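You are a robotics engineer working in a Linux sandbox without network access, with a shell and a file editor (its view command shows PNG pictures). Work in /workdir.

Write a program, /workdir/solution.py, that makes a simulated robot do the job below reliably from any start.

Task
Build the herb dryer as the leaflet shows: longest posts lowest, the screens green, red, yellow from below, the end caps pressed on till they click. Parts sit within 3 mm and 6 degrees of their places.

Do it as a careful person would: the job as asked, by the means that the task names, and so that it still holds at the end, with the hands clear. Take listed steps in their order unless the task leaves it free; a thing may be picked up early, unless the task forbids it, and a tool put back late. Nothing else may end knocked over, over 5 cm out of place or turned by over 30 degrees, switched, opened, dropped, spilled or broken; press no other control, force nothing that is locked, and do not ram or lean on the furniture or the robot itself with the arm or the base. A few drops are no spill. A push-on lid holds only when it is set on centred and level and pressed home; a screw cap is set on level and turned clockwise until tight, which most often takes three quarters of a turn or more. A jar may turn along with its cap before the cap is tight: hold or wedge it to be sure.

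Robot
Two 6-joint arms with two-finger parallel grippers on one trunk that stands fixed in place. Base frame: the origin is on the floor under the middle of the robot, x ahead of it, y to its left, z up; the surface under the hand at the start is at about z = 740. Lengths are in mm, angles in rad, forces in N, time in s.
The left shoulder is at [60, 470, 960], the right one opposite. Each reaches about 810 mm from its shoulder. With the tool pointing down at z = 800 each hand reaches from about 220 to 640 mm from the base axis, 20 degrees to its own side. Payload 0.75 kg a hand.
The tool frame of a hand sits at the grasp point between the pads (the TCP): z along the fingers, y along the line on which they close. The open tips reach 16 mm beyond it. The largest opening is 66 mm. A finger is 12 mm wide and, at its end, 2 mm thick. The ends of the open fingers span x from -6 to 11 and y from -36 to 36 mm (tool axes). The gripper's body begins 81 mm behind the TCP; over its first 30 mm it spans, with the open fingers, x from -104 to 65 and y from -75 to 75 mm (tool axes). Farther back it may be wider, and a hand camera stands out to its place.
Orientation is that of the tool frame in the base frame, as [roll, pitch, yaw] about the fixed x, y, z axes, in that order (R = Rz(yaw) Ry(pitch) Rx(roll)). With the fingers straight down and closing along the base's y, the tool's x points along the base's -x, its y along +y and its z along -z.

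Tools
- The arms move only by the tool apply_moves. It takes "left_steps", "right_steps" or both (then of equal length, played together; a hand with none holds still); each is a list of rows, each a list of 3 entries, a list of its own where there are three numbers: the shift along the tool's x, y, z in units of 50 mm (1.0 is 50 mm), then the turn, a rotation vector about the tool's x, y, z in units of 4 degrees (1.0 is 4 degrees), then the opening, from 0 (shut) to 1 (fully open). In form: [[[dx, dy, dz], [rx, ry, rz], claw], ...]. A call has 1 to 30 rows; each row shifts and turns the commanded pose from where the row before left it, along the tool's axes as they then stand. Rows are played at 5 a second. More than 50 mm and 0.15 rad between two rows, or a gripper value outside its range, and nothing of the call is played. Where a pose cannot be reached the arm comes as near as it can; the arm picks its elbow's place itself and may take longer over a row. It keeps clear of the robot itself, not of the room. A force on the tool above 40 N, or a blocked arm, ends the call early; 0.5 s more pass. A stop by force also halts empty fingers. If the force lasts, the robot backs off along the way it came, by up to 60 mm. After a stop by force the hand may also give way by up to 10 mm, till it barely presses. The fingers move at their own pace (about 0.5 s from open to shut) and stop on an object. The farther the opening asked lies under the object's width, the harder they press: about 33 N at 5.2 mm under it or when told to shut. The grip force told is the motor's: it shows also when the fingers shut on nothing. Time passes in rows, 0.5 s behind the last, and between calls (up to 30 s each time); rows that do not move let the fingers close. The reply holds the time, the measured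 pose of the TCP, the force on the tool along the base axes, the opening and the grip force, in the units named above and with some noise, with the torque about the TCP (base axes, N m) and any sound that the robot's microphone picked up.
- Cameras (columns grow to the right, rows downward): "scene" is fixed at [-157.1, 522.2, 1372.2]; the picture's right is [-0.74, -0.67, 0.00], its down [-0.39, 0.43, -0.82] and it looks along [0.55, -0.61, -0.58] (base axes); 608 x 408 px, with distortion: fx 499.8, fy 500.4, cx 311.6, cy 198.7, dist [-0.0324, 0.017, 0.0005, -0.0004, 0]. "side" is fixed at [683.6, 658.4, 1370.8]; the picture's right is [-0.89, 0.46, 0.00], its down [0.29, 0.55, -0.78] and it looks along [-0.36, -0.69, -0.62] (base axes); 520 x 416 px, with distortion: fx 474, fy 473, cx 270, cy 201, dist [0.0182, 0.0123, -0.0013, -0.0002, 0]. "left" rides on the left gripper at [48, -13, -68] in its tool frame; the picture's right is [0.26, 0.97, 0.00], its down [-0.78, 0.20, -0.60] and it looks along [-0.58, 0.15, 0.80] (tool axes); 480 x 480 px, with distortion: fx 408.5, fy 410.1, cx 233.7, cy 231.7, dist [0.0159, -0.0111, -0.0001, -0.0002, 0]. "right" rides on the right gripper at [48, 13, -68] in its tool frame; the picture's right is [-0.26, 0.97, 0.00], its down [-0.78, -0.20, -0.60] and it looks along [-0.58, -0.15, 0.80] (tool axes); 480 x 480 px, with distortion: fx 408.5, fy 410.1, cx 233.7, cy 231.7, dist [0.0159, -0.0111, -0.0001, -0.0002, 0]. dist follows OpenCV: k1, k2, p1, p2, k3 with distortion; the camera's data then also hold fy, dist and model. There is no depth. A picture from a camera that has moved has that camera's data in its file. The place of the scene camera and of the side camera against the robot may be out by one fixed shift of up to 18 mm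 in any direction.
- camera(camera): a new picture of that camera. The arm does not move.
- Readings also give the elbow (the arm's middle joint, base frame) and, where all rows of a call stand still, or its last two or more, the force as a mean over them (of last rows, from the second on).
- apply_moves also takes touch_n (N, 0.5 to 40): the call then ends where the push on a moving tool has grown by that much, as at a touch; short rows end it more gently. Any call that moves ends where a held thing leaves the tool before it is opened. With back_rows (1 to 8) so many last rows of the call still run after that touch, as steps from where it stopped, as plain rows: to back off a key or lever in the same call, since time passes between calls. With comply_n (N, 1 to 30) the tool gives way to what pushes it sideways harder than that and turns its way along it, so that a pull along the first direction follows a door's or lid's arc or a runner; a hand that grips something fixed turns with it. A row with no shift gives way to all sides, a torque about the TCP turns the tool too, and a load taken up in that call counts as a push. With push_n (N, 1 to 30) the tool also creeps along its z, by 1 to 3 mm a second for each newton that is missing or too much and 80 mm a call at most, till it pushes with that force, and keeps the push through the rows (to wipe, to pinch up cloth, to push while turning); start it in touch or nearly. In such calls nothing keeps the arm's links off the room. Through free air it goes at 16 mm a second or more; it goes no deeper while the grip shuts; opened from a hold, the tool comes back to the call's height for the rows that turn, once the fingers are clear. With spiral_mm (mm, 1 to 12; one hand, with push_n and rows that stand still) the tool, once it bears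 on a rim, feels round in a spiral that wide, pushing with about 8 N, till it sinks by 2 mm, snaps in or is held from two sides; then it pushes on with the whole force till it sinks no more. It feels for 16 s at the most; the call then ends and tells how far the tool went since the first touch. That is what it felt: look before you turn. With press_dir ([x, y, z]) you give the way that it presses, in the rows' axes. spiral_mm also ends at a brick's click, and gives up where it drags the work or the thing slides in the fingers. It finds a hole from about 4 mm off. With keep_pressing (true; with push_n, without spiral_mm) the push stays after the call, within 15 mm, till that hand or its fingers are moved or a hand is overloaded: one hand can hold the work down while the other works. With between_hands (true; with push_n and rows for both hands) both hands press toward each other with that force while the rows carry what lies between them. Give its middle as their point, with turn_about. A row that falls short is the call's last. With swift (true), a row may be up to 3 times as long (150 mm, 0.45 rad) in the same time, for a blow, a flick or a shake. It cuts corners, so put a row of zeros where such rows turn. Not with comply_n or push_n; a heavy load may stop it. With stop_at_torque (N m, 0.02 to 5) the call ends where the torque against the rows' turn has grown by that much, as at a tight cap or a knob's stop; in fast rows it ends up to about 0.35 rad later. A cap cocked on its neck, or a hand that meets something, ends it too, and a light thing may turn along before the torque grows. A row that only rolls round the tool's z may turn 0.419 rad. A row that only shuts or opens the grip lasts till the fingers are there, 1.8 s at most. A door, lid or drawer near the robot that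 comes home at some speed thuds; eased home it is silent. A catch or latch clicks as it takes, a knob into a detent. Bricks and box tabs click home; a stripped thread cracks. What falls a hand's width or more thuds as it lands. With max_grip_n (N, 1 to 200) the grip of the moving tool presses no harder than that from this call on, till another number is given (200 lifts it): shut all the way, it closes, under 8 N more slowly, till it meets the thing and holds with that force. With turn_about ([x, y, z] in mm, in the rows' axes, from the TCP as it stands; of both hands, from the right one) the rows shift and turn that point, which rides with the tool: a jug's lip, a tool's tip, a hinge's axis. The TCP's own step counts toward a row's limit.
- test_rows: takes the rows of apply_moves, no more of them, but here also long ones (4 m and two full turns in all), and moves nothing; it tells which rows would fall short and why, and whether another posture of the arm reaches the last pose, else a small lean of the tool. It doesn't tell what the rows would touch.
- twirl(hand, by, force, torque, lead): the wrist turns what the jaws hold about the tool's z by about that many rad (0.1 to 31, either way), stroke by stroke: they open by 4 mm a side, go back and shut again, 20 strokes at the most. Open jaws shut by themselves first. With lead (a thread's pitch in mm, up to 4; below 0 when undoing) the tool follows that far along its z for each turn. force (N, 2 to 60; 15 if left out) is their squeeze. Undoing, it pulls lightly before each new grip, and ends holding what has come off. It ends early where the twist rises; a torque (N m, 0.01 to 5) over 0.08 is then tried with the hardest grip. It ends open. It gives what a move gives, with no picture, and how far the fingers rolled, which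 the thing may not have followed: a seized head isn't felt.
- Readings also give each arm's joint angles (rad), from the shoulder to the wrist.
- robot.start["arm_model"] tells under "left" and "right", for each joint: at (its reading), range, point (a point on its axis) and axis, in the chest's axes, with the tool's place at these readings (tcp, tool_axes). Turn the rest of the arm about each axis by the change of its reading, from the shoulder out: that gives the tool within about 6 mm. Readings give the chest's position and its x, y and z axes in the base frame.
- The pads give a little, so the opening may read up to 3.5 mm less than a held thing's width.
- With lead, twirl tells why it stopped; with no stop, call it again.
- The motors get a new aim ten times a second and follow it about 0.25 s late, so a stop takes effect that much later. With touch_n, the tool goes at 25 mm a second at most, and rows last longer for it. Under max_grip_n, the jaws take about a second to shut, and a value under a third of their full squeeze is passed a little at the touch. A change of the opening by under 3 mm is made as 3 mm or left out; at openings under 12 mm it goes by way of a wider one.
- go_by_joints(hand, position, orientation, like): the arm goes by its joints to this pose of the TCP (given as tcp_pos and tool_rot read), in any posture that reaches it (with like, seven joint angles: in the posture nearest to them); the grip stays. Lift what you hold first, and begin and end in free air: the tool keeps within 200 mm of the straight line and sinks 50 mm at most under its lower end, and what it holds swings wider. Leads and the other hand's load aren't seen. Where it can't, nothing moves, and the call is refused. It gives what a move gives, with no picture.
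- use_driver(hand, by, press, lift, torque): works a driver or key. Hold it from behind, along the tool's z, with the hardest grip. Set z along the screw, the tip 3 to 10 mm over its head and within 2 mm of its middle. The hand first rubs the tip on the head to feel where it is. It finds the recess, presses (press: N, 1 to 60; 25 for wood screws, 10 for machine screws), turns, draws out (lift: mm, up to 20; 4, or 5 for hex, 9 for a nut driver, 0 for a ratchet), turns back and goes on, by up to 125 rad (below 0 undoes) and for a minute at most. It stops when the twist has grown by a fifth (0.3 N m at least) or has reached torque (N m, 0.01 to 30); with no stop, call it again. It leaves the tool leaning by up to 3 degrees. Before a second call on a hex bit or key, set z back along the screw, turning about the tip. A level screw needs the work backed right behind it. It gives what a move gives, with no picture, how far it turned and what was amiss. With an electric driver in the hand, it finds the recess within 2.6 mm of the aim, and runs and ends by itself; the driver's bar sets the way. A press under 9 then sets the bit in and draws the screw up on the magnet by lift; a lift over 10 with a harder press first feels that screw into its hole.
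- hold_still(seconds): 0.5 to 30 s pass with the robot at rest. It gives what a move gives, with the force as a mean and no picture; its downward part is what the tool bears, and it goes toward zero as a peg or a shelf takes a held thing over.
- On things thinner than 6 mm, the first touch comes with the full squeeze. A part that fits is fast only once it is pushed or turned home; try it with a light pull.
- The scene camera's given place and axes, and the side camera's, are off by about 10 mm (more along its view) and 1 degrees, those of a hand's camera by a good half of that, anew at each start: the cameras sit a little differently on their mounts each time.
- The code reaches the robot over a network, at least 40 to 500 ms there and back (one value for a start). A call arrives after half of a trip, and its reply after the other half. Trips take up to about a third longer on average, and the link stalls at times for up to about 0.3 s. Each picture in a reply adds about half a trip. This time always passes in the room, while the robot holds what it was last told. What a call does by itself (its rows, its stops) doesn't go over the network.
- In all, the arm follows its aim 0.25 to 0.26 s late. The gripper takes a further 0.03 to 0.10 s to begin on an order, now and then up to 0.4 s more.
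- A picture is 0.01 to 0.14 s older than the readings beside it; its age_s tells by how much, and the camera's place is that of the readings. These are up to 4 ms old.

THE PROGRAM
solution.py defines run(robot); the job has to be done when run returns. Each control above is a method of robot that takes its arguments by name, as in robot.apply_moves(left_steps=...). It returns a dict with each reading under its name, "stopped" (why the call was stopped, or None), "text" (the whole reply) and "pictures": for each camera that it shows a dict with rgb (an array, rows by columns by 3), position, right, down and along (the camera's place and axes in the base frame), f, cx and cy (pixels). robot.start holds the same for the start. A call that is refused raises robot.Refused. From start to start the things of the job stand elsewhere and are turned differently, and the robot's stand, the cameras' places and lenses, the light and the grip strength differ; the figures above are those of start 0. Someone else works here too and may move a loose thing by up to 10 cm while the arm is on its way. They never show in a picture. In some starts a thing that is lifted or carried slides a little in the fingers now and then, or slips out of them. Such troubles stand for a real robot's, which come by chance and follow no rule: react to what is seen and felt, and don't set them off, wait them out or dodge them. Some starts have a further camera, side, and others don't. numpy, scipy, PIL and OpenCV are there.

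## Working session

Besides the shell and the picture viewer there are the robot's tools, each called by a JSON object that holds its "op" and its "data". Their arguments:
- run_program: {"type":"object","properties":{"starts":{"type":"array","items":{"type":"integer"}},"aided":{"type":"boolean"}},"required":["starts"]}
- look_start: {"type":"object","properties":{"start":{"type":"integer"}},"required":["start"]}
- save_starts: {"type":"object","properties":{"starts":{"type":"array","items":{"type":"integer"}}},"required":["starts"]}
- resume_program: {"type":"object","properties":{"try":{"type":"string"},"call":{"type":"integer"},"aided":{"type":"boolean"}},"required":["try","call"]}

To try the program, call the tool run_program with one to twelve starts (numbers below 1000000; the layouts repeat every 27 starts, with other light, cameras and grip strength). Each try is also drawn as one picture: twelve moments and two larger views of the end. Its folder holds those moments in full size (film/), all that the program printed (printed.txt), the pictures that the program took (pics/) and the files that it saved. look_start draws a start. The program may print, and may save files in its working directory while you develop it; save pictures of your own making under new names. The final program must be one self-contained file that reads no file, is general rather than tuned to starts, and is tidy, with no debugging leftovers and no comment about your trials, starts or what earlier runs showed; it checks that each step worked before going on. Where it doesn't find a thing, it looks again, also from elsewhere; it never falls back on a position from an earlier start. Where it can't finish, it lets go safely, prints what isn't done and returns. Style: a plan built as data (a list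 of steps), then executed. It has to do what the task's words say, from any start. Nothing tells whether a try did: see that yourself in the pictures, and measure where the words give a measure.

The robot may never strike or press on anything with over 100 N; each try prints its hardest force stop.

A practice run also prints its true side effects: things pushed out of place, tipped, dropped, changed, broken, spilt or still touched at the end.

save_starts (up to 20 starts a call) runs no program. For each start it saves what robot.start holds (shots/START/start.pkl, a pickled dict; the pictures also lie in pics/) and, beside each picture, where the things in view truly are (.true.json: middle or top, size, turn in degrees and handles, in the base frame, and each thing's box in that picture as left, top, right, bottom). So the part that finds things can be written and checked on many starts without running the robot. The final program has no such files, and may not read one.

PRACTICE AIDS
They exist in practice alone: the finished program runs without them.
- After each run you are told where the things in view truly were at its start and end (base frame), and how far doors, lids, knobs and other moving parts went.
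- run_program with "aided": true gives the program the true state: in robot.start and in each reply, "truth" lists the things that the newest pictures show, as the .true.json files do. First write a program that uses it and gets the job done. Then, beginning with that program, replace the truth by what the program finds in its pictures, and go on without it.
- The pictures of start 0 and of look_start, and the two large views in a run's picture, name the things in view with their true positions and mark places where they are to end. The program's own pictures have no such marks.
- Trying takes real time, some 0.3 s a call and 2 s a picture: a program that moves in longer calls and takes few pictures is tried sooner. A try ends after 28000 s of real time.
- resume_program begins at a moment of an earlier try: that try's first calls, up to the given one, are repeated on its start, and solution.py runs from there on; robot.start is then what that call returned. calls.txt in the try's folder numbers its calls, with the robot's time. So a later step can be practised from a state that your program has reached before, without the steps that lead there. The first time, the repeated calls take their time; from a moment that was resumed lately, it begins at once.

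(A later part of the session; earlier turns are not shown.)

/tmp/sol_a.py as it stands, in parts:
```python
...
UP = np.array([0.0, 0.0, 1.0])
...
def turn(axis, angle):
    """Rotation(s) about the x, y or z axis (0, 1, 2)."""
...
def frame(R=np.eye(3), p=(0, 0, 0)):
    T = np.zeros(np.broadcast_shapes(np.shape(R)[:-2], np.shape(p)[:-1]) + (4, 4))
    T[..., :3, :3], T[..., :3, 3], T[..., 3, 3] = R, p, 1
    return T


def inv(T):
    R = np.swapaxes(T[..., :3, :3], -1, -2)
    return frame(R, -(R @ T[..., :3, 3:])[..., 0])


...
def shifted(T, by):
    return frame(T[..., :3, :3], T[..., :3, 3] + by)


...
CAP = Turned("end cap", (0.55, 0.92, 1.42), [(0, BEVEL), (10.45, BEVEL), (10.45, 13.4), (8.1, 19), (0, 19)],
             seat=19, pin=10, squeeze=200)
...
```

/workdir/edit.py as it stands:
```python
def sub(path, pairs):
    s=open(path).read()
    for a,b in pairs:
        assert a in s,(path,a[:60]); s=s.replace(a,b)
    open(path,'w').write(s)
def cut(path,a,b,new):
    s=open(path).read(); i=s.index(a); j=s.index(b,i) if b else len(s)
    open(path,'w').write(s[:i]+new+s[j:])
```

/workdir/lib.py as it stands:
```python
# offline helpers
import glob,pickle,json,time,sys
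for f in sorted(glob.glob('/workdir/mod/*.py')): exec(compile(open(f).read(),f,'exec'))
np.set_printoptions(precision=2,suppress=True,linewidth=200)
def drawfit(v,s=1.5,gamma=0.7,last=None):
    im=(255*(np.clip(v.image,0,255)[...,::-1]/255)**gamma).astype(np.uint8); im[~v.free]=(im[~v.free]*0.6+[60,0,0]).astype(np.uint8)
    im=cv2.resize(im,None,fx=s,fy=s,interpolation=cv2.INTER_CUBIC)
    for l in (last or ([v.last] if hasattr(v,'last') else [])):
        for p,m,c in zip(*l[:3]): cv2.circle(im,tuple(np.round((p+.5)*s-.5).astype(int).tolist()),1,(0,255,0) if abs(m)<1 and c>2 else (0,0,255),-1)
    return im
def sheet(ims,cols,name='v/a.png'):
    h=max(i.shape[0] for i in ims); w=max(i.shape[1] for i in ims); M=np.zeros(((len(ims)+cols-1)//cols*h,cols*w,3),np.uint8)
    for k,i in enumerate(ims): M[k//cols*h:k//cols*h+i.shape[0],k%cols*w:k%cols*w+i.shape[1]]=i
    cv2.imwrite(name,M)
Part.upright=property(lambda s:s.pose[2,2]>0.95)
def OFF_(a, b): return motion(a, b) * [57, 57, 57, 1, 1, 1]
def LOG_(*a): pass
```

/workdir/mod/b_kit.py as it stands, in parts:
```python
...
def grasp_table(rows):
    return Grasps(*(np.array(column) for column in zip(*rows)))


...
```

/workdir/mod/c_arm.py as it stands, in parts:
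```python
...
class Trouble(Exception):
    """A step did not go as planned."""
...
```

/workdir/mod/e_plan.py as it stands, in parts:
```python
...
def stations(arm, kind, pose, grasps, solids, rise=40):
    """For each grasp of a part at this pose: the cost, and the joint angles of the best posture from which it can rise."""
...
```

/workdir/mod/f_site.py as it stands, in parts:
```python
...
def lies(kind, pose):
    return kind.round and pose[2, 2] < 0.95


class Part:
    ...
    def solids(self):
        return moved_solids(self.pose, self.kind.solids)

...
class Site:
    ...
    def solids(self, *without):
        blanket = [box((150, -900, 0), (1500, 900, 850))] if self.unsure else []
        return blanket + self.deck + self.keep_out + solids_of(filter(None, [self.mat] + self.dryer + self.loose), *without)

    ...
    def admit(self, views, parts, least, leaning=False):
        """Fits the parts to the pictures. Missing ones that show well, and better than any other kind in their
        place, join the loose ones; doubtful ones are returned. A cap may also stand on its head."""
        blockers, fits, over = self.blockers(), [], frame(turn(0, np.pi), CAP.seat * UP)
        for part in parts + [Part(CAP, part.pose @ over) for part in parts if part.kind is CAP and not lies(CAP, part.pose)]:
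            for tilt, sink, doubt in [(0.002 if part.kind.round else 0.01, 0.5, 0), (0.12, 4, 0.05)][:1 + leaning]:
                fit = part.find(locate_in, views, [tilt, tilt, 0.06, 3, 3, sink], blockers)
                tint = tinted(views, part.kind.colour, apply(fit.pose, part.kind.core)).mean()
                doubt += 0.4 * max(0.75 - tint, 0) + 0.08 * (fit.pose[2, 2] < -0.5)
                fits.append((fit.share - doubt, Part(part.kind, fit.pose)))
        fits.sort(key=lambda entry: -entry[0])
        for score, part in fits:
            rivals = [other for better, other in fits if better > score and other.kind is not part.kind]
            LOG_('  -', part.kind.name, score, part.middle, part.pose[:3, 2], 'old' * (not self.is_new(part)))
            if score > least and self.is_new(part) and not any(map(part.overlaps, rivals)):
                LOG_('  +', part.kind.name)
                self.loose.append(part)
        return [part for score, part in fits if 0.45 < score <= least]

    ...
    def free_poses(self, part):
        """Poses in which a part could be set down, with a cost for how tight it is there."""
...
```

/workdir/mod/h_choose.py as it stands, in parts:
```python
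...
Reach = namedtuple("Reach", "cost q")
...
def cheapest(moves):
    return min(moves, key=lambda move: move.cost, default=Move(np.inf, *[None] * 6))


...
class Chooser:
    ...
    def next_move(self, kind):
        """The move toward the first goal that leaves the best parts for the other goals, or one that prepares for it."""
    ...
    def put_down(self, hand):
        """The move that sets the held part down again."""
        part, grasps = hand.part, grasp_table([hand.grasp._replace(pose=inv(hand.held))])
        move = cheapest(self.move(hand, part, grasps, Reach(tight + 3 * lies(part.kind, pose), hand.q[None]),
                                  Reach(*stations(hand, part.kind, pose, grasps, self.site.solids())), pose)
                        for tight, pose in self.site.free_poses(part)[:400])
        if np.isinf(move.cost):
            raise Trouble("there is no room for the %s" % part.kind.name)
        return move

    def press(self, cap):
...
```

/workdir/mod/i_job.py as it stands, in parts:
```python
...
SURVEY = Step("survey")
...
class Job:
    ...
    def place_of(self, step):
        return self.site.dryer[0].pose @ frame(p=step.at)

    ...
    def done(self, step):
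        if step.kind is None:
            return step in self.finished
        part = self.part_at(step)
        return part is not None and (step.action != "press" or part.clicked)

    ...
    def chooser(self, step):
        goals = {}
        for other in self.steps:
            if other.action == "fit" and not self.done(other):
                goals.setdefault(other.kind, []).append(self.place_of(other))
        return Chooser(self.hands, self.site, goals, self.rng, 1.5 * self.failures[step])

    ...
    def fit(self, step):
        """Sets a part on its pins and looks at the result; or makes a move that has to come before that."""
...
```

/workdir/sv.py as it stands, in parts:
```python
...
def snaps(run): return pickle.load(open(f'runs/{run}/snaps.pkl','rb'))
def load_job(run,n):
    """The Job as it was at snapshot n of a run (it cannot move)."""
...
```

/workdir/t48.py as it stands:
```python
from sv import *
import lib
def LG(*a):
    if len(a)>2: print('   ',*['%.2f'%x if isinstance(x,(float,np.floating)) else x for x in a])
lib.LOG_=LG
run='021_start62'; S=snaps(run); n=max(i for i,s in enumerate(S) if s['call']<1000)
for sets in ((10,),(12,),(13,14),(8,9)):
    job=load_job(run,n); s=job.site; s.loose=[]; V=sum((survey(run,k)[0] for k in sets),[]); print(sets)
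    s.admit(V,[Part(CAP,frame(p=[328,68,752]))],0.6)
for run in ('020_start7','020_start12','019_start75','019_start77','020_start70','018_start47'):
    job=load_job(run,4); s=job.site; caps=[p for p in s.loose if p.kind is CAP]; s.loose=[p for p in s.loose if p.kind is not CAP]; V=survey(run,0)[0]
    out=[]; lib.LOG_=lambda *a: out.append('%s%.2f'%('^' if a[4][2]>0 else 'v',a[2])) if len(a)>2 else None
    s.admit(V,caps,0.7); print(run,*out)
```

```bash
cd /workdir && python - <<'E'
from edit import sub
sub('mod/f_site.py',[("""                doubt += 0.4 * max(0.75 - tint, 0) + 0.08 * (fit.pose[2, 2] < -0.5)
                fits.append((fit.share - doubt, Part(part.kind, fit.pose)))""","""                fits.append((fit.share - doubt - 0.4 * max(0.75 - tint, 0), Part(part.kind, fit.pose)))""")])
sub('mod/h_choose.py',[('''        """The move that sets the held part down again."""
        part, grasps = hand.part, grasp_table([hand.grasp._replace(pose=inv(hand.held))])
        move = cheapest(self.move(hand, part, grasps, Reach(tight + 3 * lies(part.kind, pose), hand.q[None]),
                                  Reach(*stations(hand, part.kind, pose, grasps, self.site.solids())), pose)
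                        for tight, pose in self.site.free_poses(part)[:400])
        if np.isinf(move.cost):
            raise Trouble("there is no room for the %s" % part.kind.name)
        return move
''','''        """The move that sets the held part down again; if the fingers would meet the mat first, from just over it."""
        part, grasps = hand.part, grasp_table([hand.grasp._replace(pose=inv(hand.held))])
        free = self.site.free_poses(part)[:400]
        for over in (0, 5, 12):
            poses = [(tight + 3 * lies(part.kind, pose), shifted(pose, over * UP)) for tight, pose in free]
            move = cheapest(self.move(hand, part, grasps, Reach(cost, hand.q[None]),
                                      Reach(*stations(hand, part.kind, pose, grasps, self.site.solids())), pose)
                            for cost, pose in poses)
            if np.isfinite(move.cost):
                return move
        raise Trouble("there is no room for the %s" % part.kind.name)
''')])
E
export OMP_NUM_THREADS=1; time python t48.py
```

```text
(10,)
      - end cap 0.74 [327.98  68.86 762.16] [ 0. -0. -1.] 
      - end cap 0.59 [330.36  68.31 761.84] [0. 0. 1.] old
(12,)
      - end cap 0.71 [328.2   69.18 762.47] [ 0.  0. -1.] 
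      - end cap 0.48 [327.13  66.51 761.92] [0. 0. 1.] old
(13, 14)
      - end cap 0.72 [328.2   69.24 761.18] [-0. -0. -1.] 
      - end cap 0.68 [327.92  67.86 761.64] [0. 0. 1.] old
(8, 9)
      - end cap 0.72 [328.13  69.79 761.74] [-0. -0. -1.] 
      - end cap 0.54 [328.45  68.93 761.93] [0. 0. 1.] old
020_start7 ^0.83 ^0.80 ^0.78 ^0.73 v0.66 v0.56 v0.55 v0.29
020_start12 ^0.81 ^0.80 ^0.80 ^0.79 v0.63 v0.57 v0.56 v0.54
019_start75 ^0.88 ^0.84 ^0.81 ^0.77 v0.67 v0.60 v0.60 v0.58
019_start77 ^0.91 ^0.90 ^0.90 ^0.85 v0.70 v0.68 v0.67 v0.61
020_start70 ^0.80 ^0.80 ^0.79 ^0.75 v0.63 v0.59 v0.58 v0.55
018_start47 ^0.83 ^0.82 ^0.81 ^0.79 v0.62 v0.61 v0.60 v0.55
real	0m14.056s
user	0m12.999s
sys	0m0.758s
```

```bash
cd /workdir && cat mod/c_arm.py; cat sv.py; cat exp/full.py exp/common.py exp/drop.py
```

```text
# ---------------------------------------------------------------- one arm

FULL_OPENING = 66.0
LAG = np.array([[-2, 7, -3, -3, -1, -3], [3, 50, 13, 3, 6, 3]]) / 1000     # reading less aim: rising, falling
FINE = np.array([0.5, 0.5, 0.7, 2, 1.5, 3]) / 1000                         # joint errors not worth a move
DOUBT = np.array([[1, 2, 3, 2, 3, 3], [1.5, 6, 5, 3, 3.5, 3]]) / 1000      # scatter of a step: onward, reversed
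STIFFNESS = np.array([43, 265, 227, 10.4, 37, 10.4]) * 1000                # of the joints, in N mm per rad
SUBSETS = np.array(list(product((0, 1), repeat=6))[1:])


class Trouble(Exception):
    """A step did not go as planned."""


class NoWay(Trouble):
    """The arm cannot get to a posture."""


class Arm:
    """Moves one arm along joint paths, making up for its friction and for the errors of its readings."""

    def __init__(self, robot, hand):
        self.robot, self.hand, self.other, self.cap = robot, hand, None, None
        self.offsets, self.base = np.zeros(6), np.zeros(3)
        self.lag, self.way = LAG.copy(), np.zeros(6)
        self.opening = FULL_OPENING
        self.note(robot.start)
        self.aim, self.aim_known = self.q, False

    def note(self, reply):
        """Takes the joint angles that agree best with the readings of the joints and of the tool."""
        hand, weights = self.hand, np.array([300, 300, 300, 10, 10, 10])
        reading = frame(Rotation.from_euler("xyz", reply[hand + "_tool_rot"]).as_matrix(), reply[hand + "_tcp_pos"])
        q = np.delete(reply[hand + "_joint angles"], 2) * READING_SIGNS[hand]
        A = np.vstack([weights[:, None] * jacobian(hand, q), 100 * np.eye(6)])
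        error = np.r_[weights * motion(forward(hand, q), reading), np.zeros(6)]
        self.q = q + np.linalg.lstsq(A, error, rcond=None)[0]
        self.width, self.force = reply[hand + "_grip_width"], np.array(reply[hand + "_contact_force"])

    def order(self, control, **arguments):
        reply = getattr(self.robot, control)(**arguments)
        self.note(reply)
        self.other.note(reply)
        heard, short = str(reply.get("heard")), "out of reach" in reply["text"]
        if self.cap and "snap" in heard:
            self.cap.clicked = True
        if reply["stopped"] or short:
            self.aim, self.aim_known = self.q, False
        if reply["stopped"]:
            raise Trouble("the %s arm was stopped: %s" % (self.hand, reply["stopped"]))
        if "thud" in heard:
            raise Trouble("something fell")
        if short:
            raise NoWay("the %s arm fell short" % self.hand)

    def pose(self, q=None):
        """Where the tool truly is at these readings."""
        return shifted(forward(self.hand, (self.q if q is None else q) + self.offsets), self.base)

    def solve(self, T, bend):
        """The readings at which the tool is truly at T."""
        return inverse(self.hand, shifted(T, -self.base), bend) - self.offsets

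    def solve_near(self, T, q=None):
        near = (self.q if q is None else q) + self.offsets
        return nearest_inverse(self.hand, shifted(T, -self.base), near) - self.offsets

    def lags(self, q):
        """Reading less aim, rising and falling; the shoulder's grows with the reach."""
        reach = distance(links(self.hand, q)[1][:2], SHOULDER[self.hand][:2]) - 450
        return self.lag + np.outer([1.5e-5, 1e-4], [0, reach, 0, 0, 0, 0])

    def aims_for(self, path):
        """Aims that lead the joints through the path, and which joints move."""
        at, aim, moved, aims = self.q, self.aim, np.zeros(6, bool), []
        for q in path:
            moves = np.abs(q - at) > FINE
            self.way, moved = np.where(moves, np.sign(q - at), self.way), moved | moves
            lag = np.where(self.way > 0, *self.lags(q))
            if not aims and len(path) > 1:
                aims.append(np.where(moves, at - lag, aim))
            aim, at = np.where(moves, q - lag, aim), np.where(moves, q, at)
            aims.append(aim)
        return list(np.clip(aims, JOINT_LOW + 0.005, JOINT_HIGH - 0.005)), moved

    def learn_lag(self, moved):
        surprise = self.q - self.aim - self.lags(self.q)
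        self.lag += 0.5 * np.clip(surprise, -0.02, 0.02) * (moved & (self.way == [[1], [-1]]))

    def play(self, aims, **options):
        """Sends rows that lead through the aims."""
        fine = [self.aim]
        for aim in aims:
            poses = forward(self.hand, np.linspace(fine[-1], aim, 11))
            speeds = 10 * distance(between(poses[:-1], poses[1:]).reshape(-1, 2, 3)) / [0.14, 46]
            count = int(max(speeds.max(), np.abs(aim - fine[-1]).max() / 0.2)) + 1
            fine += list(np.linspace(fine[-1], aim, count + 1)[1:])
        poses, claw = forward(self.hand, np.array(fine)), float(self.opening / FULL_OPENING)
        rows = [[(step[3:] / 50).tolist(), (np.degrees(step[:3]) / 4).tolist(), claw]
                for step in between(poses[:-1], poses[1:])]
        for first in range(0, len(rows), 30):
            self.aim = fine[min(first + 30, len(rows))]
            self.order("apply_moves", **{self.hand + "_steps": rows[first:first + 30]}, **options)

    def follow(self, path, free=True):
        """Goes through the joint path; in free air it learns the lag from where the joints end."""
        aims, moved = self.aims_for(path)
        self.play(aims)
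        if free:
            if distance(self.pose()[:3, 3], self.pose(path[-1])[:3, 3]) > 25 or np.abs(self.q - path[-1]).max() > 0.7:
                self.aim, self.aim_known = self.q, False
                raise Trouble("the %s arm is not where it was sent" % self.hand)
            self.learn_lag(moved)

    def line(self, T, step=20.0):
        """The joint path on which the tool goes straight to T; near the wrist's dead point its turn gives way."""
        start, weights = self.pose(), np.array([100, 100, 100, 1, 1, 1])
        change = motion(start, T)
        count = int(min(max(distance(change[3:]) / step, distance(change[:3]) / 0.06), 25)) + 1
        path = [self.q]
        for part in np.arange(1, count + 1)[:, None] / count * change:
            goal, q = frame(rot(part[:3]) @ start[:3, :3], start[:3, 3] + part[3:]), path[-1]
            for _ in range(3):
                A = np.vstack([weights[:, None] * jacobian(self.hand, q + self.offsets), 5 * np.eye(6)])
                error = np.r_[weights * motion(self.pose(q), goal), 5 * (path[-1] - q)]
                q = np.clip(q + np.linalg.lstsq(A, error, rcond=None)[0], JOINT_LOW, JOINT_HIGH)
            if distance(weights * motion(self.pose(q), goal)) > 6 or np.abs(q - path[-1]).max() > 0.5:
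                raise Trouble("out of reach")
            path.append(q)
        return path[1:]

    def go(self, T, step=20.0, free=True):
        self.follow(self.line(T, step), free)

    def trim(self, held, goal, weights, free=True):
        """A small move of a pose that rides on the tool toward its goal, by the joints that follow best."""
        error = weights * motion(self.pose() @ held, goal)
        J = weights[:, None] * jacobian(self.hand, self.q + self.offsets, held)
        A = J * SUBSETS[:, None]
        moves = np.linalg.solve(A.transpose(0, 2, 1) @ A + 20 * np.eye(6), (error @ A)[..., None])[..., 0]
        doubt = np.where(np.sign(moves) == self.way, *DOUBT) * SUBSETS * distance(J.T)
        best = np.argmin(((moves @ J.T - error) ** 2 + 0.5 * doubt ** 2).sum(1))
        self.follow([self.q + moves[best]], free)

    def jump(self, q):
        """A short move by the joints. Unlike rows, it sets the aim itself and crosses the wrist's dead point for sure."""
        self.way = np.sign(q - self.q)
        aim = q - np.where(self.way > 0, *self.lags(q))
        T = forward(self.hand, aim)
        try:
            self.order("go_by_joints", hand=self.hand, position=T[:3, 3].tolist(),
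                       orientation=Rotation.from_matrix(T[:3, :3]).as_euler("xyz").tolist(),
                       like=np.insert(aim * READING_SIGNS[self.hand], 2, 0).tolist())
        except self.robot.Refused as refusal:
            raise NoWay("the %s arm finds no way: %s" % (self.hand, refusal))
        self.aim, self.aim_known = aim, True

    def swing(self, q, tries=3):
        """Goes straight through joint space in free air, easing in and out."""
        if not self.aim_known:
            self.jump(self.q + (q - self.q) * 0.3 / max(np.abs(q - self.q).max(), 0.3))
        span = np.abs(q - self.q).max() + 1e-6
        marks = np.unique(np.clip([0.03, 0.09, span - 0.13, span - 0.06, span - 0.02, span], 1e-6, span))
        try:
            self.follow(list(self.q + np.outer(marks / span, q - self.q)))
        except NoWay:
            if tries == 1:
                raise
            self.swing(q, tries - 1)

    def bear_down(self, enough):
        """Pushes straight down ever harder until `enough()`, then eases off. The shoulder drives; the other joints
        get what the push asks of them and are brought back where they give."""
        q, (rising, falling), shoulder = self.q, self.lags(self.q), np.arange(6) == 1
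        rest, give = q - (rising + falling) / 2, -jacobian(self.hand, q)[5] / STIFFNESS
        driven = np.where(shoulder, q - rising, rest)
        for force in np.arange(4, 43, 2.5):
            self.play([driven + force * give] * 2)
            driven = driven - (self.q - q) * ~shoulder
            strayed = motion(self.pose(q), self.pose())[3:]
            LOG_('  push', force, strayed, self.force, 1000 * (self.q - q), enough())
            if enough() or distance(self.force) > 34 or distance(strayed[:2]) > 5 or strayed[2] < -7:
                break
        self.play(list(np.linspace(self.aim, rest, 4)[1:]))

    def grip(self, opening, **options):
        self.opening = opening
        self.play([self.aim] * 2, **options)
from lib import *
import lib
NM={'long post':LONG,'medium post':MEDIUM,'short post':SHORT,'green drying screen':GREEN,'red drying screen':RED,'yellow drying screen':YELLOW,'muslin cover':COVER,'end cap':CAP}
_L={}
def logof(run):
    if run not in _L: _L.clear(); _L[run]=pickle.load(open(f'runs/{run}/log.pkl','rb'))
    return _L[run]
def survey(run,n=0):
    L=logof(run); S,plate,truth,cal=pickle.load(open(f'runs/{run}/survey.pkl','rb')); V=[]
    for i,pose,free,grey in S[n]:
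        h,p=list(L[i-1][2]['pictures'].items())[0]; v=View(p); v.pose,v.free,v.grey,v.hand,v.index=pose,free,grey,h,i; V.append(v)
    return V,plate,truth
def crops(V,p,r=45,n=6,size=150,part=None):
    out=[]
    for v in sorted(V,key=lambda v:distance(v.pose[:3,3],p)):
        px=v.project(np.array([p],float))
        if v.shows(px)[0] and len(out)<n:
            w=r*v.focal[0]/distance(v.pose[:3,3],p); s=size/(2*w); M=np.array([[s,0,size/2-s*px[0,0]],[0,s,size/2-s*px[0,1]]])
            im=cv2.warpAffine((255*(np.clip(v.image,0,255)[...,::-1]/255)**0.8).astype(np.uint8),M,(size,size),flags=cv2.INTER_CUBIC)
            if part is not None:
                T=inv(v.pose)@part.pose
                for u in v.pixels(apply(T,part.kind.outline(inv(T)[:3,3]).points)): cv2.circle(im,tuple(np.round(M@[*u,1]).astype(int).tolist()),0,(0,255,0),-1)
            out.append(im)
    return out+[np.zeros((size,size,3),np.uint8)]*(n-len(out))
KN={k.name:k for k in KINDS+(PLATE,)}
def snaps(run): return pickle.load(open(f'runs/{run}/snaps.pkl','rb'))
def load_job(run,n):
    """The Job as it was at snapshot n of a run (it cannot move)."""
    S=snaps(run)[n]
    class R:
        class Refused(Exception): pass
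        start=pickle.load(open('shots/0/start.pkl','rb'))
    job=Job(R(),make_plan()); s=job.site
    def P(x):
        if not x: return None
        p=Part(KN[x[0]],x[1]); p.clicked=x[2]; return p
    s.mat=None if S['mat'] is None else Part(MAT_SLAB,S['mat']); s.dryer=[P(x) for x in S['dryer']]; s.loose=[P(x) for x in S['loose']]
    s.racks,s.room,s.keep_out,s.unsure=S['racks'],None if S['room'] is None else S['room'].astype(np.float32),[Solid(*x) for x in S['keep_out']],S['unsure']
    for h,d in zip(job.hands,S['hands']):
        d=dict(d); h.eye.mount=d.pop('mount'); h.eye.greys=d.pop('greys'); h.part=P(d.pop('part')); g=d.pop('grasp'); h.grasp=g and Grasps(*g); h.__dict__.update(d)
    job.finished={x for x in job.steps if x.kind is None}
    return job
def view_at(run,i):
    """The job of the snapshot before call i, and the hand and view of the picture that was call i."""
    S=snaps(run); n=max(k for k,s in enumerate(S) if s['call']<i); job=load_job(run,n); L=logof(run)
    name,p=list(L[i-1][2]['pictures'].items())[0]; h=job.hands[name=='right']; h.note(L[i-2][2])
    v=View(p); v.q,v.width,v.grey=h.q,h.width,np.median(h.eye.greys,axis=0); h.eye.place(v); return job,h,v
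def run(robot):
    robot = Spy(robot); job = None
    try:
        job = Job(robot, make_plan()[:NSTEPS]); execute(job); job.stand_back()
    except Exception as e:
        LOG_(traceback.format_exc()); print('EXC', repr(e)[:200])
    finally:
        print('done', sum(map(job.done, job.steps)), 'of', len(job.steps))
        dump(); pickle.dump((SURVEYS, job.site.dryer[0].pose if job.site.dryer else None, robot.start.get('truth'), {h.hand: (h.offsets, h.base, h.eye.mount) for h in job.hands}), open('survey.pkl', 'wb'))
NSTEPS = 99


import pickle, traceback
np.set_printoptions(precision=1, suppress=True, linewidth=200)
LOG, TEXT, FITS = [], [], {}
def OFF_(a, b): return motion(a, b) * [57, 57, 57, 1, 1, 1]
def LOG_(*a):
    if len(a) == 1 and a[0] is None: return
    TEXT.append('%4d %6.1f ' % (len(LOG), next((r['time'] for _, _, r in LOG[::-1] if 'time' in r), 0)) + ' '.join('%.2f' % x if isinstance(x, (float, np.floating)) else str(x) for x in a))
class Spy:
    def __init__(s, robot): s.robot, s.start, s.Refused = robot, robot.start, robot.Refused
    def __getattr__(s, name):
        def call(**k):
            r = getattr(s.robot, name)(**k); LOG.append((name, k, r))
            extra = [l for l in r['text'].split('\n') if any(w in l.lower() for w in ('sound', 'click', 'thud', 'heard'))]
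            if r['stopped'] or extra: LOG_('!!', name, r['stopped'], extra)
            return r
        return call
_align = View.align
def _spy_align(self, *a, **k):
    self.last = None; f = _align(self, *a, **k)
    if self.last is not None:
        FITS.setdefault(getattr(self, 'index', 0), []).append([np.float32(x) for x in self.last[:3]])
    return f
View.align = _spy_align
def dump():
    pickle.dump(LOG, open('log.pkl', 'wb')); open('log.txt', 'w').write('\n'.join(TEXT) + '\n')
    pickle.dump(FITS, open('fits.pkl', 'wb'))
TRUE_KINDS = {k.name: k for k in (LONG, MEDIUM, SHORT)}
TRUE_KINDS.update({'green drying screen': GREEN, 'red drying screen': RED, 'yellow drying screen': YELLOW, 'muslin cover': COVER})
def true_things(robot):
    out = []
    for t in robot.start['truth']:
        if t['name'] not in TRUE_KINDS: continue
        k = TRUE_KINDS[t['name']]; c = np.array(t['centre'], float)
        if t['tilt'] > 45:
            R = turn(2, np.radians(t['yaw'])) @ turn(1, np.pi / 2); out.append([k, frame(R, c - R[:, 2] * k.height / 2)])
        else: out.append([k, frame(p=[c[0], c[1], t['foot_top_z'][0]])])
    off = [p for k, p in out if k is GREEN][0][:3, 3] - [360, 265, 760]
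    for x, y in ((330, -118), (330, -66), (330, -14), (333, 141)): out.append([CAP, frame(p=off + [x, y, 752])])
    return out, off
def truth_near(reply, kind, p):
    c = [t for t in reply.get('truth', []) if TRUE_KINDS.get(t['name'], CAP) is kind]
    if not c: return None
    t = min(c, key=lambda t: distance(t['centre'], p)); return np.array(t['centre']) - p, t['tilt'], t['foot_top_z']
SURVEYS = []
_look = Eye.look
def _spy_look(self):
    v = _look(self); v.index = len(LOG); return v
Eye.look = _spy_look
SNAPS = []
_visit_all = Job.visit_all
def _spy_visit_all(self, options):
    views = _visit_all(self, options); SURVEYS.append([(v.index, v.pose, v.free, v.grey) for v in views]); LOG_('views', len(SURVEYS) - 1, len(views)); return views
Job.visit_all = _spy_visit_all
def snapshot(job, why):
    P = lambda p: p and (p.kind.name, p.pose.copy(), p.clicked); s = job.site
    SNAPS.append(dict(why=why, call=len(LOG), mat=s.mat and s.mat.pose, dryer=[P(p) for p in s.dryer], loose=[P(p) for p in s.loose], racks=s.racks,
        room=None if s.room is None else s.room.astype(np.float16), keep_out=[tuple(x) for x in s.keep_out], unsure=s.unsure,
        hands=[dict(q=h.q, aim=h.aim, offsets=h.offsets, base=h.base, held=h.held, width=h.width, opening=h.opening, pinched=h.pinched, lag=h.lag.copy(), way=h.way,
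                    part=P(h.part), grasp=h.grasp and tuple(h.grasp), mount=h.eye.mount, greys=[np.median(h.eye.greys or [np.ones(3)], axis=0)]) for h in job.hands]))
_do = Job.do
def _spy_do(self, step):
    snapshot(self, 'before %s %s' % (step.action, step.kind and step.kind.name))
    try: _do(self, step)
    except Exception as e:
        snapshot(self, 'after %r' % e); raise
Job.do = _spy_do
_dump = dump
def dump():
    _dump(); pickle.dump(SNAPS, open('snaps.pkl', 'wb'))
# practice only: lets parts fall on purpose, to test the recovery
PICKS = [0]; PLAN_ = {}
_pick, _swing = Hand.pick, Hand.swing
def let_fall(self, where):
    LOG_('DROP', where, self.part.kind.name, self.load()[:3, 3])
    try:
        self.grip(min(self.grasp.width + 14, 66)); self.order('hold_still', seconds=0.6)
    except Trouble as e: LOG_('DROP heard', e)
    self.go(shifted(self.pose(), 40 * UP), 15); self.grip(0)
    raise Trouble('dropped on purpose')
def _drop_pick(self, part, grasp, q):
    if not PLAN_:
        rng = np.random.default_rng(int(abs(self.robot.start['left_tcp_pos'][0]) * 10)); PLAN_['rng'] = rng
        PLAN_['swing' if MODE_(self) else 'lift'] = ([rng.choice(POSTS), rng.choice([GREEN, RED, YELLOW, COVER]), CAP] if MODE_(self)
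                 else [LONG, rng.choice([MEDIUM, SHORT]), rng.choice([GREEN, RED, YELLOW]), COVER, CAP])
    _pick(self, part, grasp, q)
    if part.kind in PLAN_.get('lift', []):
        PLAN_['lift'].remove(part.kind); let_fall(self, 'lift')
def _drop_swing(self, q, tries=3):
    if self.part and self.part.kind in PLAN_.get('swing', []):
        PLAN_['swing'].remove(self.part.kind); _swing(self, self.q + (q - self.q) * PLAN_['rng'].uniform(0.05, 0.5), tries); let_fall(self, 'swing')
    _swing(self, q, tries)
def MODE_(self): return False
Hand.pick, Hand.swing = _drop_pick, _drop_swing
```

```bash
cd /workdir && python - <<'E'
from edit import sub
sub('mod/f_site.py',[("""                fits.append((fit.share - doubt - 0.4 * max(0.75 - tint, 0), Part(part.kind, fit.pose)))""",
"""                doubt += 0.4 * max(0.75 - tint, 0) + 0.03 * (fit.pose[2, 2] < -0.5)
                fits.append((fit.share - doubt, Part(part.kind, fit.pose)))""")])
E
cat > t49.py <<'E'
from sv import *
import lib,time
lib.LOG_=lambda *a: print('   ',*a)
run='021_start62'; S=snaps(run); n=max(i for i,s in enumerate(S) if s['call']<1000)
for i,s in list(enumerate(S))[-14:]: print(i,s['call'],s['why'],[ (x[0],np.round(x[1][:3,3]).tolist()) for x in s['loose']][:4])
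job=load_job(run,n); s=job.site
caps=[p for p in s.loose if p.kind is CAP]
s.loose=[Part(CAP,frame(p=[328,68,752])@frame(turn(0,np.pi),19*UP))]
for h in job.hands: h.part=None
step=next(x for x in job.steps if x.kind is CAP and x.action=='fit' and not job.done(x))
for k in range(4):
    t=time.time(); m=job.chooser(step).next_move(CAP); print(m.cost,m.hand.hand,np.round(m.pose[:3,3]),np.round(m.pose[:3,2],2),'tilt',np.degrees(np.arccos(-m.grasp.pose[2,2])),time.time()-t)
    if np.allclose(m.pose,job.place_of(step)): break
    m.part.pose=m.pose
# put_down at the failing moment
k=max(i for i,x in enumerate(S) if any(h['part'] for h in x['hands']))
job=load_job(run,k); h=next(h for h in job.hands if h.part); t=time.time()
m=job.chooser(SURVEY).put_down(h); print(k,m.cost,np.round(m.pose[:3,3]),np.round(m.pose[:3,2],2),time.time()-t)
E
export OMP_NUM_THREADS=1; time python t49.py
```

```text
35 1038 before fit end cap [('end cap', [319.0, -60.0, 751.0]), ('end cap', [318.0, -113.0, 750.0]), ('end cap', [316.0, -275.0, 751.0]), ('end cap', [328.0, 68.0, 752.0])]
36 1068 before press end cap [('end cap', [319.0, -60.0, 751.0]), ('end cap', [316.0, -275.0, 751.0]), ('end cap', [328.0, 68.0, 752.0])]
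37 1085 before fit end cap [('end cap', [319.0, -60.0, 751.0]), ('end cap', [316.0, -275.0, 751.0]), ('end cap', [328.0, 68.0, 752.0])]
38 1134 after Trouble('the end cap has turned in the fingers') [('end cap', [319.0, -60.0, 751.0]), ('end cap', [316.0, -275.0, 751.0])]
39 1134 before survey None [('end cap', [319.0, -60.0, 751.0]), ('end cap', [316.0, -275.0, 751.0])]
40 1137 after Trouble('there is no room for the end cap') [('end cap', [319.0, -60.0, 751.0]), ('end cap', [316.0, -275.0, 751.0])]
41 1137 before survey None [('end cap', [319.0, -60.0, 751.0]), ('end cap', [316.0, -275.0, 751.0])]
42 1139 after Trouble('there is no room for the end cap') [('end cap', [319.0, -60.0, 751.0]), ('end cap', [316.0, -275.0, 751.0])]
43 1139 before survey None [('end cap', [319.0, -60.0, 751.0]), ('end cap', [316.0, -275.0, 751.0])]
44 1141 after Trouble('there is no room for the end cap') [('end cap', [319.0, -60.0, 751.0]), ('end cap', [316.0, -275.0, 751.0])]
45 1141 before survey None [('end cap', [319.0, -60.0, 751.0]), ('end cap', [316.0, -275.0, 751.0])]
46 1143 after Trouble('there is no room for the end cap') [('end cap', [319.0, -60.0, 751.0]), ('end cap', [316.0, -275.0, 751.0])]
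47 1143 before survey None [('end cap', [319.0, -60.0, 751.0]), ('end cap', [316.0, -275.0, 751.0])]
48 1145 after Trouble('there is no room for the end cap') [('end cap', [319.0, -60.0, 751.0]), ('end cap', [316.0, -275.0, 751.0])]
    relay 24.557275219269748
24.557275219269748 left [366. 229. 762.] [ 0.81 -0.59  0.  ] tilt 140.0 12.348185539245605
10.526536764436717 left [496. -18. 961.] [0. 0. 1.] tilt 50.0 0.9302163124084473
48 10.892109844747962 [286.  50. 756.] [0. 0. 1.] 0.9381647109985352
real	0m14.652s
user	0m14.592s
sys	0m0.055s
```

```bash
cd /workdir && cat mod/d_vision.py mod/d_xcalib.py
```

```text
# ---------------------------------------------------------------- pictures

Fit = namedtuple("Fit", "pose share seen information")
GAMMA = 2.2
SCATTER = np.vstack([np.zeros(6), np.random.default_rng(0).normal(size=(1000, 6))])


class View:
    """A picture without its distortion, with the camera's pose and the pixels that no finger hides."""

    def __init__(self, picture):
        self.focal = np.array([picture["f"], picture.get("fy", picture["f"])])
        self.centre = np.array([picture["cx"], picture["cy"]])
        self.size = np.array(picture["rgb"].shape[1::-1])
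        K = np.array([[self.focal[0], 0, self.centre[0]], [0, self.focal[1], self.centre[1]], [0, 0, 1]])
        lens = np.array(picture.get("dist", np.zeros(5)), float)
        grid = cv2.initUndistortRectifyMap(K, lens, None, K, tuple(self.size.tolist()), cv2.CV_32FC1)
        light = cv2.remap((picture["rgb"].astype(np.float32) / 255) ** GAMMA, *grid, cv2.INTER_CUBIC,
                          borderMode=cv2.BORDER_REPLICATE)
        self.light = np.maximum(cv2.GaussianBlur(light, (0, 0), 0.7), 0)
        self.image = 255 * self.light ** (1 / GAMMA)
        u, _, vt = np.linalg.svd(np.c_[picture["right"], picture["down"], picture["along"]])
        self.pose = frame(u @ vt, picture["position"])
        self.free = np.ones(light.shape[:2], bool)
        self.fields = {}

    def pixels(self, points):
        """Where points in the camera's axes show."""
        return points[..., :2] / np.maximum(points[..., 2:], 1) * self.focal + self.centre

    def at(self, layer, pixels):
        index = np.clip(np.round(pixels), 0, self.size - 1).astype(int)
        return layer[index[..., 1], index[..., 0]]

    def project(self, points):
        """Where points in the base frame show."""
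        return self.pixels(apply(inv(self.pose), points))

    def shows(self, pixels):
        return ((pixels > 3) & (pixels < self.size - 4)).all(-1) & self.at(self.free, pixels)

    def sample(self, pixels):
        flat = pixels.astype(np.float32).reshape(len(pixels), -1, 2)
        found = cv2.remap(self.light, flat, None, cv2.INTER_LINEAR, borderMode=cv2.BORDER_REPLICATE)
        return found.reshape(pixels.shape[:-1] + (3,))

    def field(self, blur):
        """Edge strength (0 to 1) with twice the edge's direction as its phase, spread over `blur` pixels."""
        if not self.fields:
            smooth = cv2.GaussianBlur(self.image, (0, 0), 0.8)
            gx, gy = (cv2.Sobel(smooth, cv2.CV_32F, dx, 1 - dx) / 8 for dx in (1, 0))
            square = ((gy - 1j * gx) ** 2).sum(2)
            strength = np.sqrt(np.abs(square))
            grain = np.percentile(strength[self.free], 30)
            around = cv2.GaussianBlur(np.minimum(strength, 4 + grain), (0, 0), 4)
            sharp = np.maximum(strength - 0.6 * around - grain, 0)
            self.fields[0] = (square / (strength ** 2 + 1e-6) * sharp / (sharp + 1.5) * self.free).astype(np.complex64)
        if blur not in self.fields:
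            pairs = self.fields[0][..., None].view(np.float32)
            self.fields[blur] = cv2.GaussianBlur(pairs, (0, 0), blur).view(np.complex64)[..., 0] * np.hypot(1, blur / 2, dtype=np.float32)
        return self.fields[blur]

    def edges(self, pixels, normals, reach):
        """Offset along each normal to the likeliest edge, and that edge's contrast."""
        steps = np.arange(-reach - 2, reach + 2.01, 0.5)
        across = pixels[:, None] + steps[:, None] * normals[:, None]
        along = normals[:, None, ::-1] * [-1, 1]
        profile = sum(self.sample(across + k * along) for k in (-1, 0, 1)) / 3
        slope, steps = distance(profile[:, 3:], profile[:, :-3]) / 1.5, (steps[3:] + steps[:-3]) / 2
        peaks = (slope[:, 1:-1] >= slope[:, :-2]) & (slope[:, 1:-1] > slope[:, 2:])
        level = (profile[:, 4:-1] + profile[:, 1:-4]).mean(2) / 2 + 0.004
        contrast = peaks * slope[:, 1:-1] * 255 / GAMMA * level ** (1 / GAMMA - 1)
        merit = np.sqrt(contrast) * np.exp(-0.5 * (steps[1:-1] / (0.8 * reach + 0.5)) ** 2)
        rows, best = np.arange(len(pixels)), merit.argmax(1) + 1
        before, peak, after = (slope[rows, best + k] for k in (-1, 0, 1))
        finer = np.clip(0.5 * (before - after) / np.minimum(before - 2 * peak + after, -1e-9), -0.5, 0.5)
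        return steps[best] + 0.5 * finer, contrast[rows, best - 1]

    def match(self, T, outline, blur):
        """For many poses in the camera's axes: the outline's summed edge response and its length in view."""
        field, (width, height) = self.field(blur), self.size
        K = np.array([[self.focal[0], 0, self.centre[0]], [0, self.focal[1], self.centre[1]], [0, 0, 1]])
        points = np.c_[outline.points, np.ones(len(outline.points))].T.astype(np.float32)
        tangents = outline.tangents.T.astype(np.float32)
        sums, lengths, chunk = np.zeros(len(T)), np.zeros(len(T)), 40000 // points.shape[1] + 1
        for i in range(0, len(T), chunk):
            P = (K @ T[i:i + chunk, :3]).astype(np.float32).transpose(1, 0, 2).reshape(-1, 4)
            x, y, z = (P @ points).reshape(3, -1, points.shape[1])
            dx, dy, dz = (P[:, :3] @ tangents).reshape(3, -1, points.shape[1])
            z = np.maximum(z, 1)
            u, v = x / z, y / z
            way = ((dx - u * dz) + 1j * (dy - v * dz)) / np.float32(self.focal[0])
            inside = (u > 2) & (u < width - 3) & (v > 2) & (v < height - 3)
            index = np.where(inside, (v + 0.5).astype(np.int32) * width + (u + 0.5).astype(np.int32), 0)
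            length = np.abs(way) * (inside & self.free.take(index))
            response = (field.take(index) * np.conj(way * way)).real / (np.abs(way) ** 2 + 1e-6)
            sums[i:i + chunk], lengths[i:i + chunk] = (response * length).sum(1), length.sum(1)
        return sums, lengths

    def align(self, outline_from, T, spread, reaches, start=None):
        """Fits a model's pose in the camera's axes to the edges; it is expected within `spread` of T."""
        prior, expected, T = np.diag(np.asarray(spread, float) ** -2), T, T if start is None else start
        for reach in reaches:
            points, tangents = outline_from(inv(T)[:3, 3])
            seen = apply(T, points)
            pixels = self.pixels(seen)
            way = (self.pixels(seen + 0.01 * tangents @ T[:3, :3].T) - pixels) * 100
            keep = self.shows(pixels) & (seen[:, 2] > 25)
            if keep.sum() < 6:
                return Fit(T, 0.0, 0.0, 0 * prior)
            points, seen, pixels, way = points[keep], seen[keep], pixels[keep], way[keep]
            length = distance(way) * seen[:, 2] / self.focal[0]
            normals = unit(way[:, ::-1] * [1, -1])
            offsets, contrast = self.edges(pixels, normals, reach)
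            scaled = normals * self.focal / seen[:, 2:]
            gradient = np.c_[scaled, -(scaled * seen[:, :2]).sum(1) / seen[:, 2]] @ T[:3, :3]
            J, strayed = np.c_[np.cross(points, gradient), gradient], between(expected, T)
            trust, misses = 2 * np.minimum(length, 1) * np.minimum(contrast / 5, 1) ** 2, offsets
            for _ in range(5):
                weights = trust / (1 + (misses / (0.2 * reach + 0.1)) ** 2)
                information = J.T @ (weights[:, None] * J)
                change = np.linalg.solve(information + prior, J.T @ (weights * offsets) - prior @ strayed)
                misses = offsets - J @ change
            T = T @ nudge(change)
        LOG_(setattr(self, 'last', (pixels, misses, contrast, points)))
        hits = (np.abs(misses) < 1) * np.minimum(contrast / 3, 1)
        return Fit(T, (hits * length).sum() / length.sum(), length.sum(), information)


def merits(sights, changes, blur, enough=None):
    """How well a model matches for each change of its pose; a sight is a view, an outline and a pose in the camera's axes."""
    sums, lengths = sum(np.array(view.match(T @ changes, outline, blur)) for view, outline, T in sights)
    return sums / (lengths + (enough or 0.3 * lengths.max() + 1e-6))


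def climb(sights, spread, blurs):
    """Searches in ever tighter clouds for the change of a model's pose that matches the edges best."""
    middle, shape = np.zeros(6), np.eye(6)
    for blur in blurs:
        tries = middle + SCATTER @ shape.T
        elite = tries[np.argsort(0.002 * (tries ** 2).sum(1) - merits(sights, nudge(tries * spread), blur))[:25]]
        middle = elite[0]
        shape = np.linalg.cholesky(0.7 * np.cov(elite.T) + 0.05 * shape @ shape.T)
    return nudge(middle * spread)


def finger_outline(width):
    """The fingers' straight edges, in the tool's axes."""
    parts = []
    for side in (1, -1):
        outer, back, near, far, root = np.array([(8.6, 1.9, 16.06), (13.45, 12.5, -8), (8.6, -0.14, 16.06),
                                                 (-1.25, -0.14, 16.06), (-21.6, 5.6, -40)]) * [1, side, 1]
        lines = joined([edge(outer, back, 1.2), edge(near, far, 1.2), edge(far, root, 1.8)])
        parts.append(carried(frame(p=(0, side * width / 2, 0)), lines))
    return joined(parts)


def mask_fingers(view, mount, width):
    """Marks the pixels that the fingers hide."""
    corners = np.array([(8.6, 1.9, 16), (8.6, -0.1, 16), (-1.3, -0.1, 16), (-1.3, 2, 16), (-33, 9, -70),
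                        (13.5, 12.5, -8), (18, 3.5, -20), (17, 20, -22)])
    knuckle = np.array([(18, 4, -22), (17, 19, -22), (24, 4.5, -29), (24, 19, -29), (29, 6, -42), (29, 22, -42),
                        (24, 7, -58), (-33, 9, -70), (-33, 40, -70)])
    mask = np.zeros(view.free.shape, np.uint8)
    for side, part in product((1, -1), (corners, knuckle)):
        pixels = view.pixels(apply(inv(mount), (part + [0, width / 2, 0]) * [1, side, 1]))
        cv2.fillConvexPoly(mask, cv2.convexHull(np.round(pixels).astype(np.int32)), 1)
    view.free = cv2.dilate(mask, np.ones((9, 9))) == 0


# ---------------------------------------------------------------- the hand cameras

Sighting = namedtuple("Sighting", "q pose root")
CALIBRATION_SPREAD = np.array([0.06, 0.008, 0.008, 0.04, 0.04, 0.04, 40, 40, 15, 0.006, 0.006, 0.006, 6, 6, 6])


def grid(*ranges):
    """All combinations of the values from -limit to limit, for each (limit, step)."""
    axes = [np.arange(-int(limit / step), int(limit / step) + 1) * step for limit, step in ranges]
    return np.stack(np.meshgrid(*axes, indexing="ij"), -1).reshape(-1, len(axes))


def about(pivot, outline_from):
    """The same model with `pivot` as its origin."""
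    return lambda eye: carried(inv(pivot), outline_from(apply(pivot, eye)))


def best_match(view, T, outline, blur):
    return T[np.argmax(merits([(view, outline, np.eye(4))], T, blur))]


def sighting(q, pose, information, noise):
    loosened = np.linalg.solve(np.eye(6) + information * np.repeat(noise, 3) ** 2, information)
    values, vectors = np.linalg.eigh((loosened + loosened.T) / 2)
    return Sighting(q, pose, np.sqrt(np.maximum(values, 0))[:, None] * vectors.T)


class Eye:
    """A hand camera. From its sightings of the fingers and the plate it calibrates itself and its arm."""

    def __init__(self, arm):
        self.arm = arm
        self.blank = View(arm.robot.start["pictures"][arm.hand])
        self.told_mount = self.mount = inv(arm.pose()) @ self.blank.pose
        mask_fingers(self.blank, self.mount, FULL_OPENING)
        self.of_fingers, self.of_plate, self.greys = [], [], []
        self.errors = np.zeros(15)

    def look(self):
        arm = self.arm
        arm.order("hold_still", seconds=0.7)
        view = View(arm.robot.camera(camera=arm.hand)["pictures"][arm.hand])
        view.q, view.width, view.grey = arm.q, arm.width, np.median(self.greys or [np.ones(3)], axis=0)
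        self.place(view)
        return view

    def place(self, view):
        view.pose = self.arm.pose(view.q) @ self.mount
        mask_fingers(view, self.mount, view.width)

    def would_show(self, camera, points, solids):
        """Which points a picture from this pose of the camera would show."""
        return self.blank.shows(self.blank.pixels(apply(inv(camera), points))) & ~hidden(camera[:3, 3], points, solids)

    def sight_fingers(self, view):
        """Finds the camera's place on the gripper from the edges of the open fingers."""
        view.free, view.fields = np.ones_like(view.free), {}
        outline = carried(inv(self.mount), finger_outline(view.width))
        start = np.eye(4)
        if not self.of_fingers:
            start = best_match(view, frame(p=grid((15, 0.8), (15, 0.8), (14, 2))), thinned(outline, 50), 3)
        fit = view.align(lambda eye: outline, np.eye(4), [0.008] * 3 + [8] * 3, (8, 6, 4, 3, 2, 2), start)
        if fit.share > 0.6:
            self.of_fingers.append(sighting(None, self.mount @ inv(fit.pose), fit.information, (0.001, 0.15)))
            self.calibrate()
        view.fields = {}
        self.place(view)

    def sight_plate(self, view, plate):
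        """Finds the camera's pose from the plate; true if it showed well."""
        model = about(inv(plate) @ view.pose, PLATE.outline)
        if not self.of_plate:
            found = find_plate(view)
            if found is None:
                return False
            start = found @ inv(plate) @ view.pose
        else:
            outline = thinned(model(np.zeros(3)), 120)
            start = best_match(view, frame(rot(grid((0.09, 0.006), (0.09, 0.006), (0.06, 0.02)))), outline, 2.5)
            middle = frame(p=(inv(view.pose) @ plate)[:3, 3])
            sight = view, carried(inv(middle), outline), start @ middle
            start = start @ middle @ climb([sight], [0.02, 0.02, 0.015, 2, 2, 6], (2.5, 2.5, 1.5, 1.5)) @ inv(middle)
        fit = view.align(model, start, [0.08] * 3 + [30] * 3, (5, 4, 3, 2, 2))
        if fit.share < 0.65 or fit.seen < 100:
            return False
        self.of_plate.append(sighting(view.q, view.pose @ inv(fit.pose), fit.information, (0.0007, 0.2)))
        self.calibrate()
        self.place(view)
        pixels = view.project(apply(plate, np.c_[grid((40, 20), (60, 20)), np.zeros(35)]))
        self.greys += list(view.at(view.image, pixels)[view.shows(pixels)])
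        return True

    def misses(self, errors):
        mount, misses = self.told_mount @ nudge(errors[9:]), [errors / CALIBRATION_SPREAD]
        misses += [s.root @ between(mount, s.pose) for s in self.of_fingers]
        if self.of_plate:
            q, poses, roots = (np.array(column) for column in zip(*self.of_plate))
            cameras = shifted(forward(self.arm.hand, q + errors[:6]), errors[6:9]) @ mount
            misses.append((roots @ between(cameras, poses)[..., None]).ravel())
        return np.concatenate(misses)

    def drop_outliers(self):
        """Forgets the sightings of the plate that disagree with the rest."""
        while self.of_plate:
            misses = distance(self.misses(self.errors)[-6 * len(self.of_plate):].reshape(-1, 6))
            LOG_('cal', self.arm.hand, len(self.of_fingers), misses, np.degrees(self.errors[:6]), self.errors[6:9])
            if misses.max() < 12:
                return
            del self.of_plate[misses.argmax()]
            self.calibrate()

    def calibrate(self):
        for loss in ("linear", "soft_l1"):
            self.errors = least_squares(self.misses, self.errors, x_scale=CALIBRATION_SPREAD, loss=loss, f_scale=2).x
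        self.arm.offsets, self.arm.base = self.errors[:6], self.errors[6:9]
        self.mount = self.told_mount @ nudge(self.errors[9:])


def find_plate(view):
    """The plate's pose in the camera's axes, or None."""
    spots = grid((260, 6), (420, 6)) + [520, 0]
    spots = np.vstack([np.c_[spots, np.full(len(spots), PLATE_TOP + z)] for z in (-30, 0, 30)])
    brightness = view.image.mean(2)
    plain = cv2.blur(np.abs(view.field(0)), (9, 9)) < 0.12
    grey = plain & (np.ptp(view.image, axis=2) < 0.25 * brightness) & (brightness < 1.2 * np.median(brightness[view.free]))
    middle = np.c_[grid((36, 18), (36, 18)), np.zeros(25)]
    pixels = view.pixels(apply(inv(view.pose), spots[:, None] + middle))
    shown = view.shows(pixels)
    spots = spots[(shown.sum(1) > 18) & ((shown & view.at(grey, pixels)).sum(1) > 0.8 * shown.sum(1))]
    outline, found = joined(rectangle(*PLATE.half, 0, 22)), []
    for yaw in np.radians(np.arange(-90, 90, 6) if len(spots) else []):
        T = inv(view.pose) @ frame(turn(2, yaw), spots)
        sums, lengths = view.match(T, outline, 4)
        merits = sums / (lengths + 8)
        for _ in range(3):
            best = merits.argmax()
            found.append((merits[best], T[best]))
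            merits[distance(spots[:, :2], spots[best, :2]) < 60] = -1
    found.sort(key=lambda candidate: -candidate[0])
    near = [T @ climb([(view, thinned(PLATE.outline(inv(T)[:3, 3]), 120), T)], [0.05, 0.05, 0.04, 8, 8, 12],
                      (4, 4, 2.5, 2.5, 1.5, 1.5)) for _, T in found[:5]]
    fits = [view.align(PLATE.outline, T, [0.08] * 3 + [30] * 3, (5, 4, 3, 2, 2)) for T in near]
    fits = [fit for fit in fits if fit.share > 0.74 and fit.seen > 130]
    if not fits:
        return None
    T = max(fits, key=lambda fit: fit.share).pose
    return T if (view.pose @ T)[0, 0] > 0 else T @ frame(turn(2, np.pi))
```

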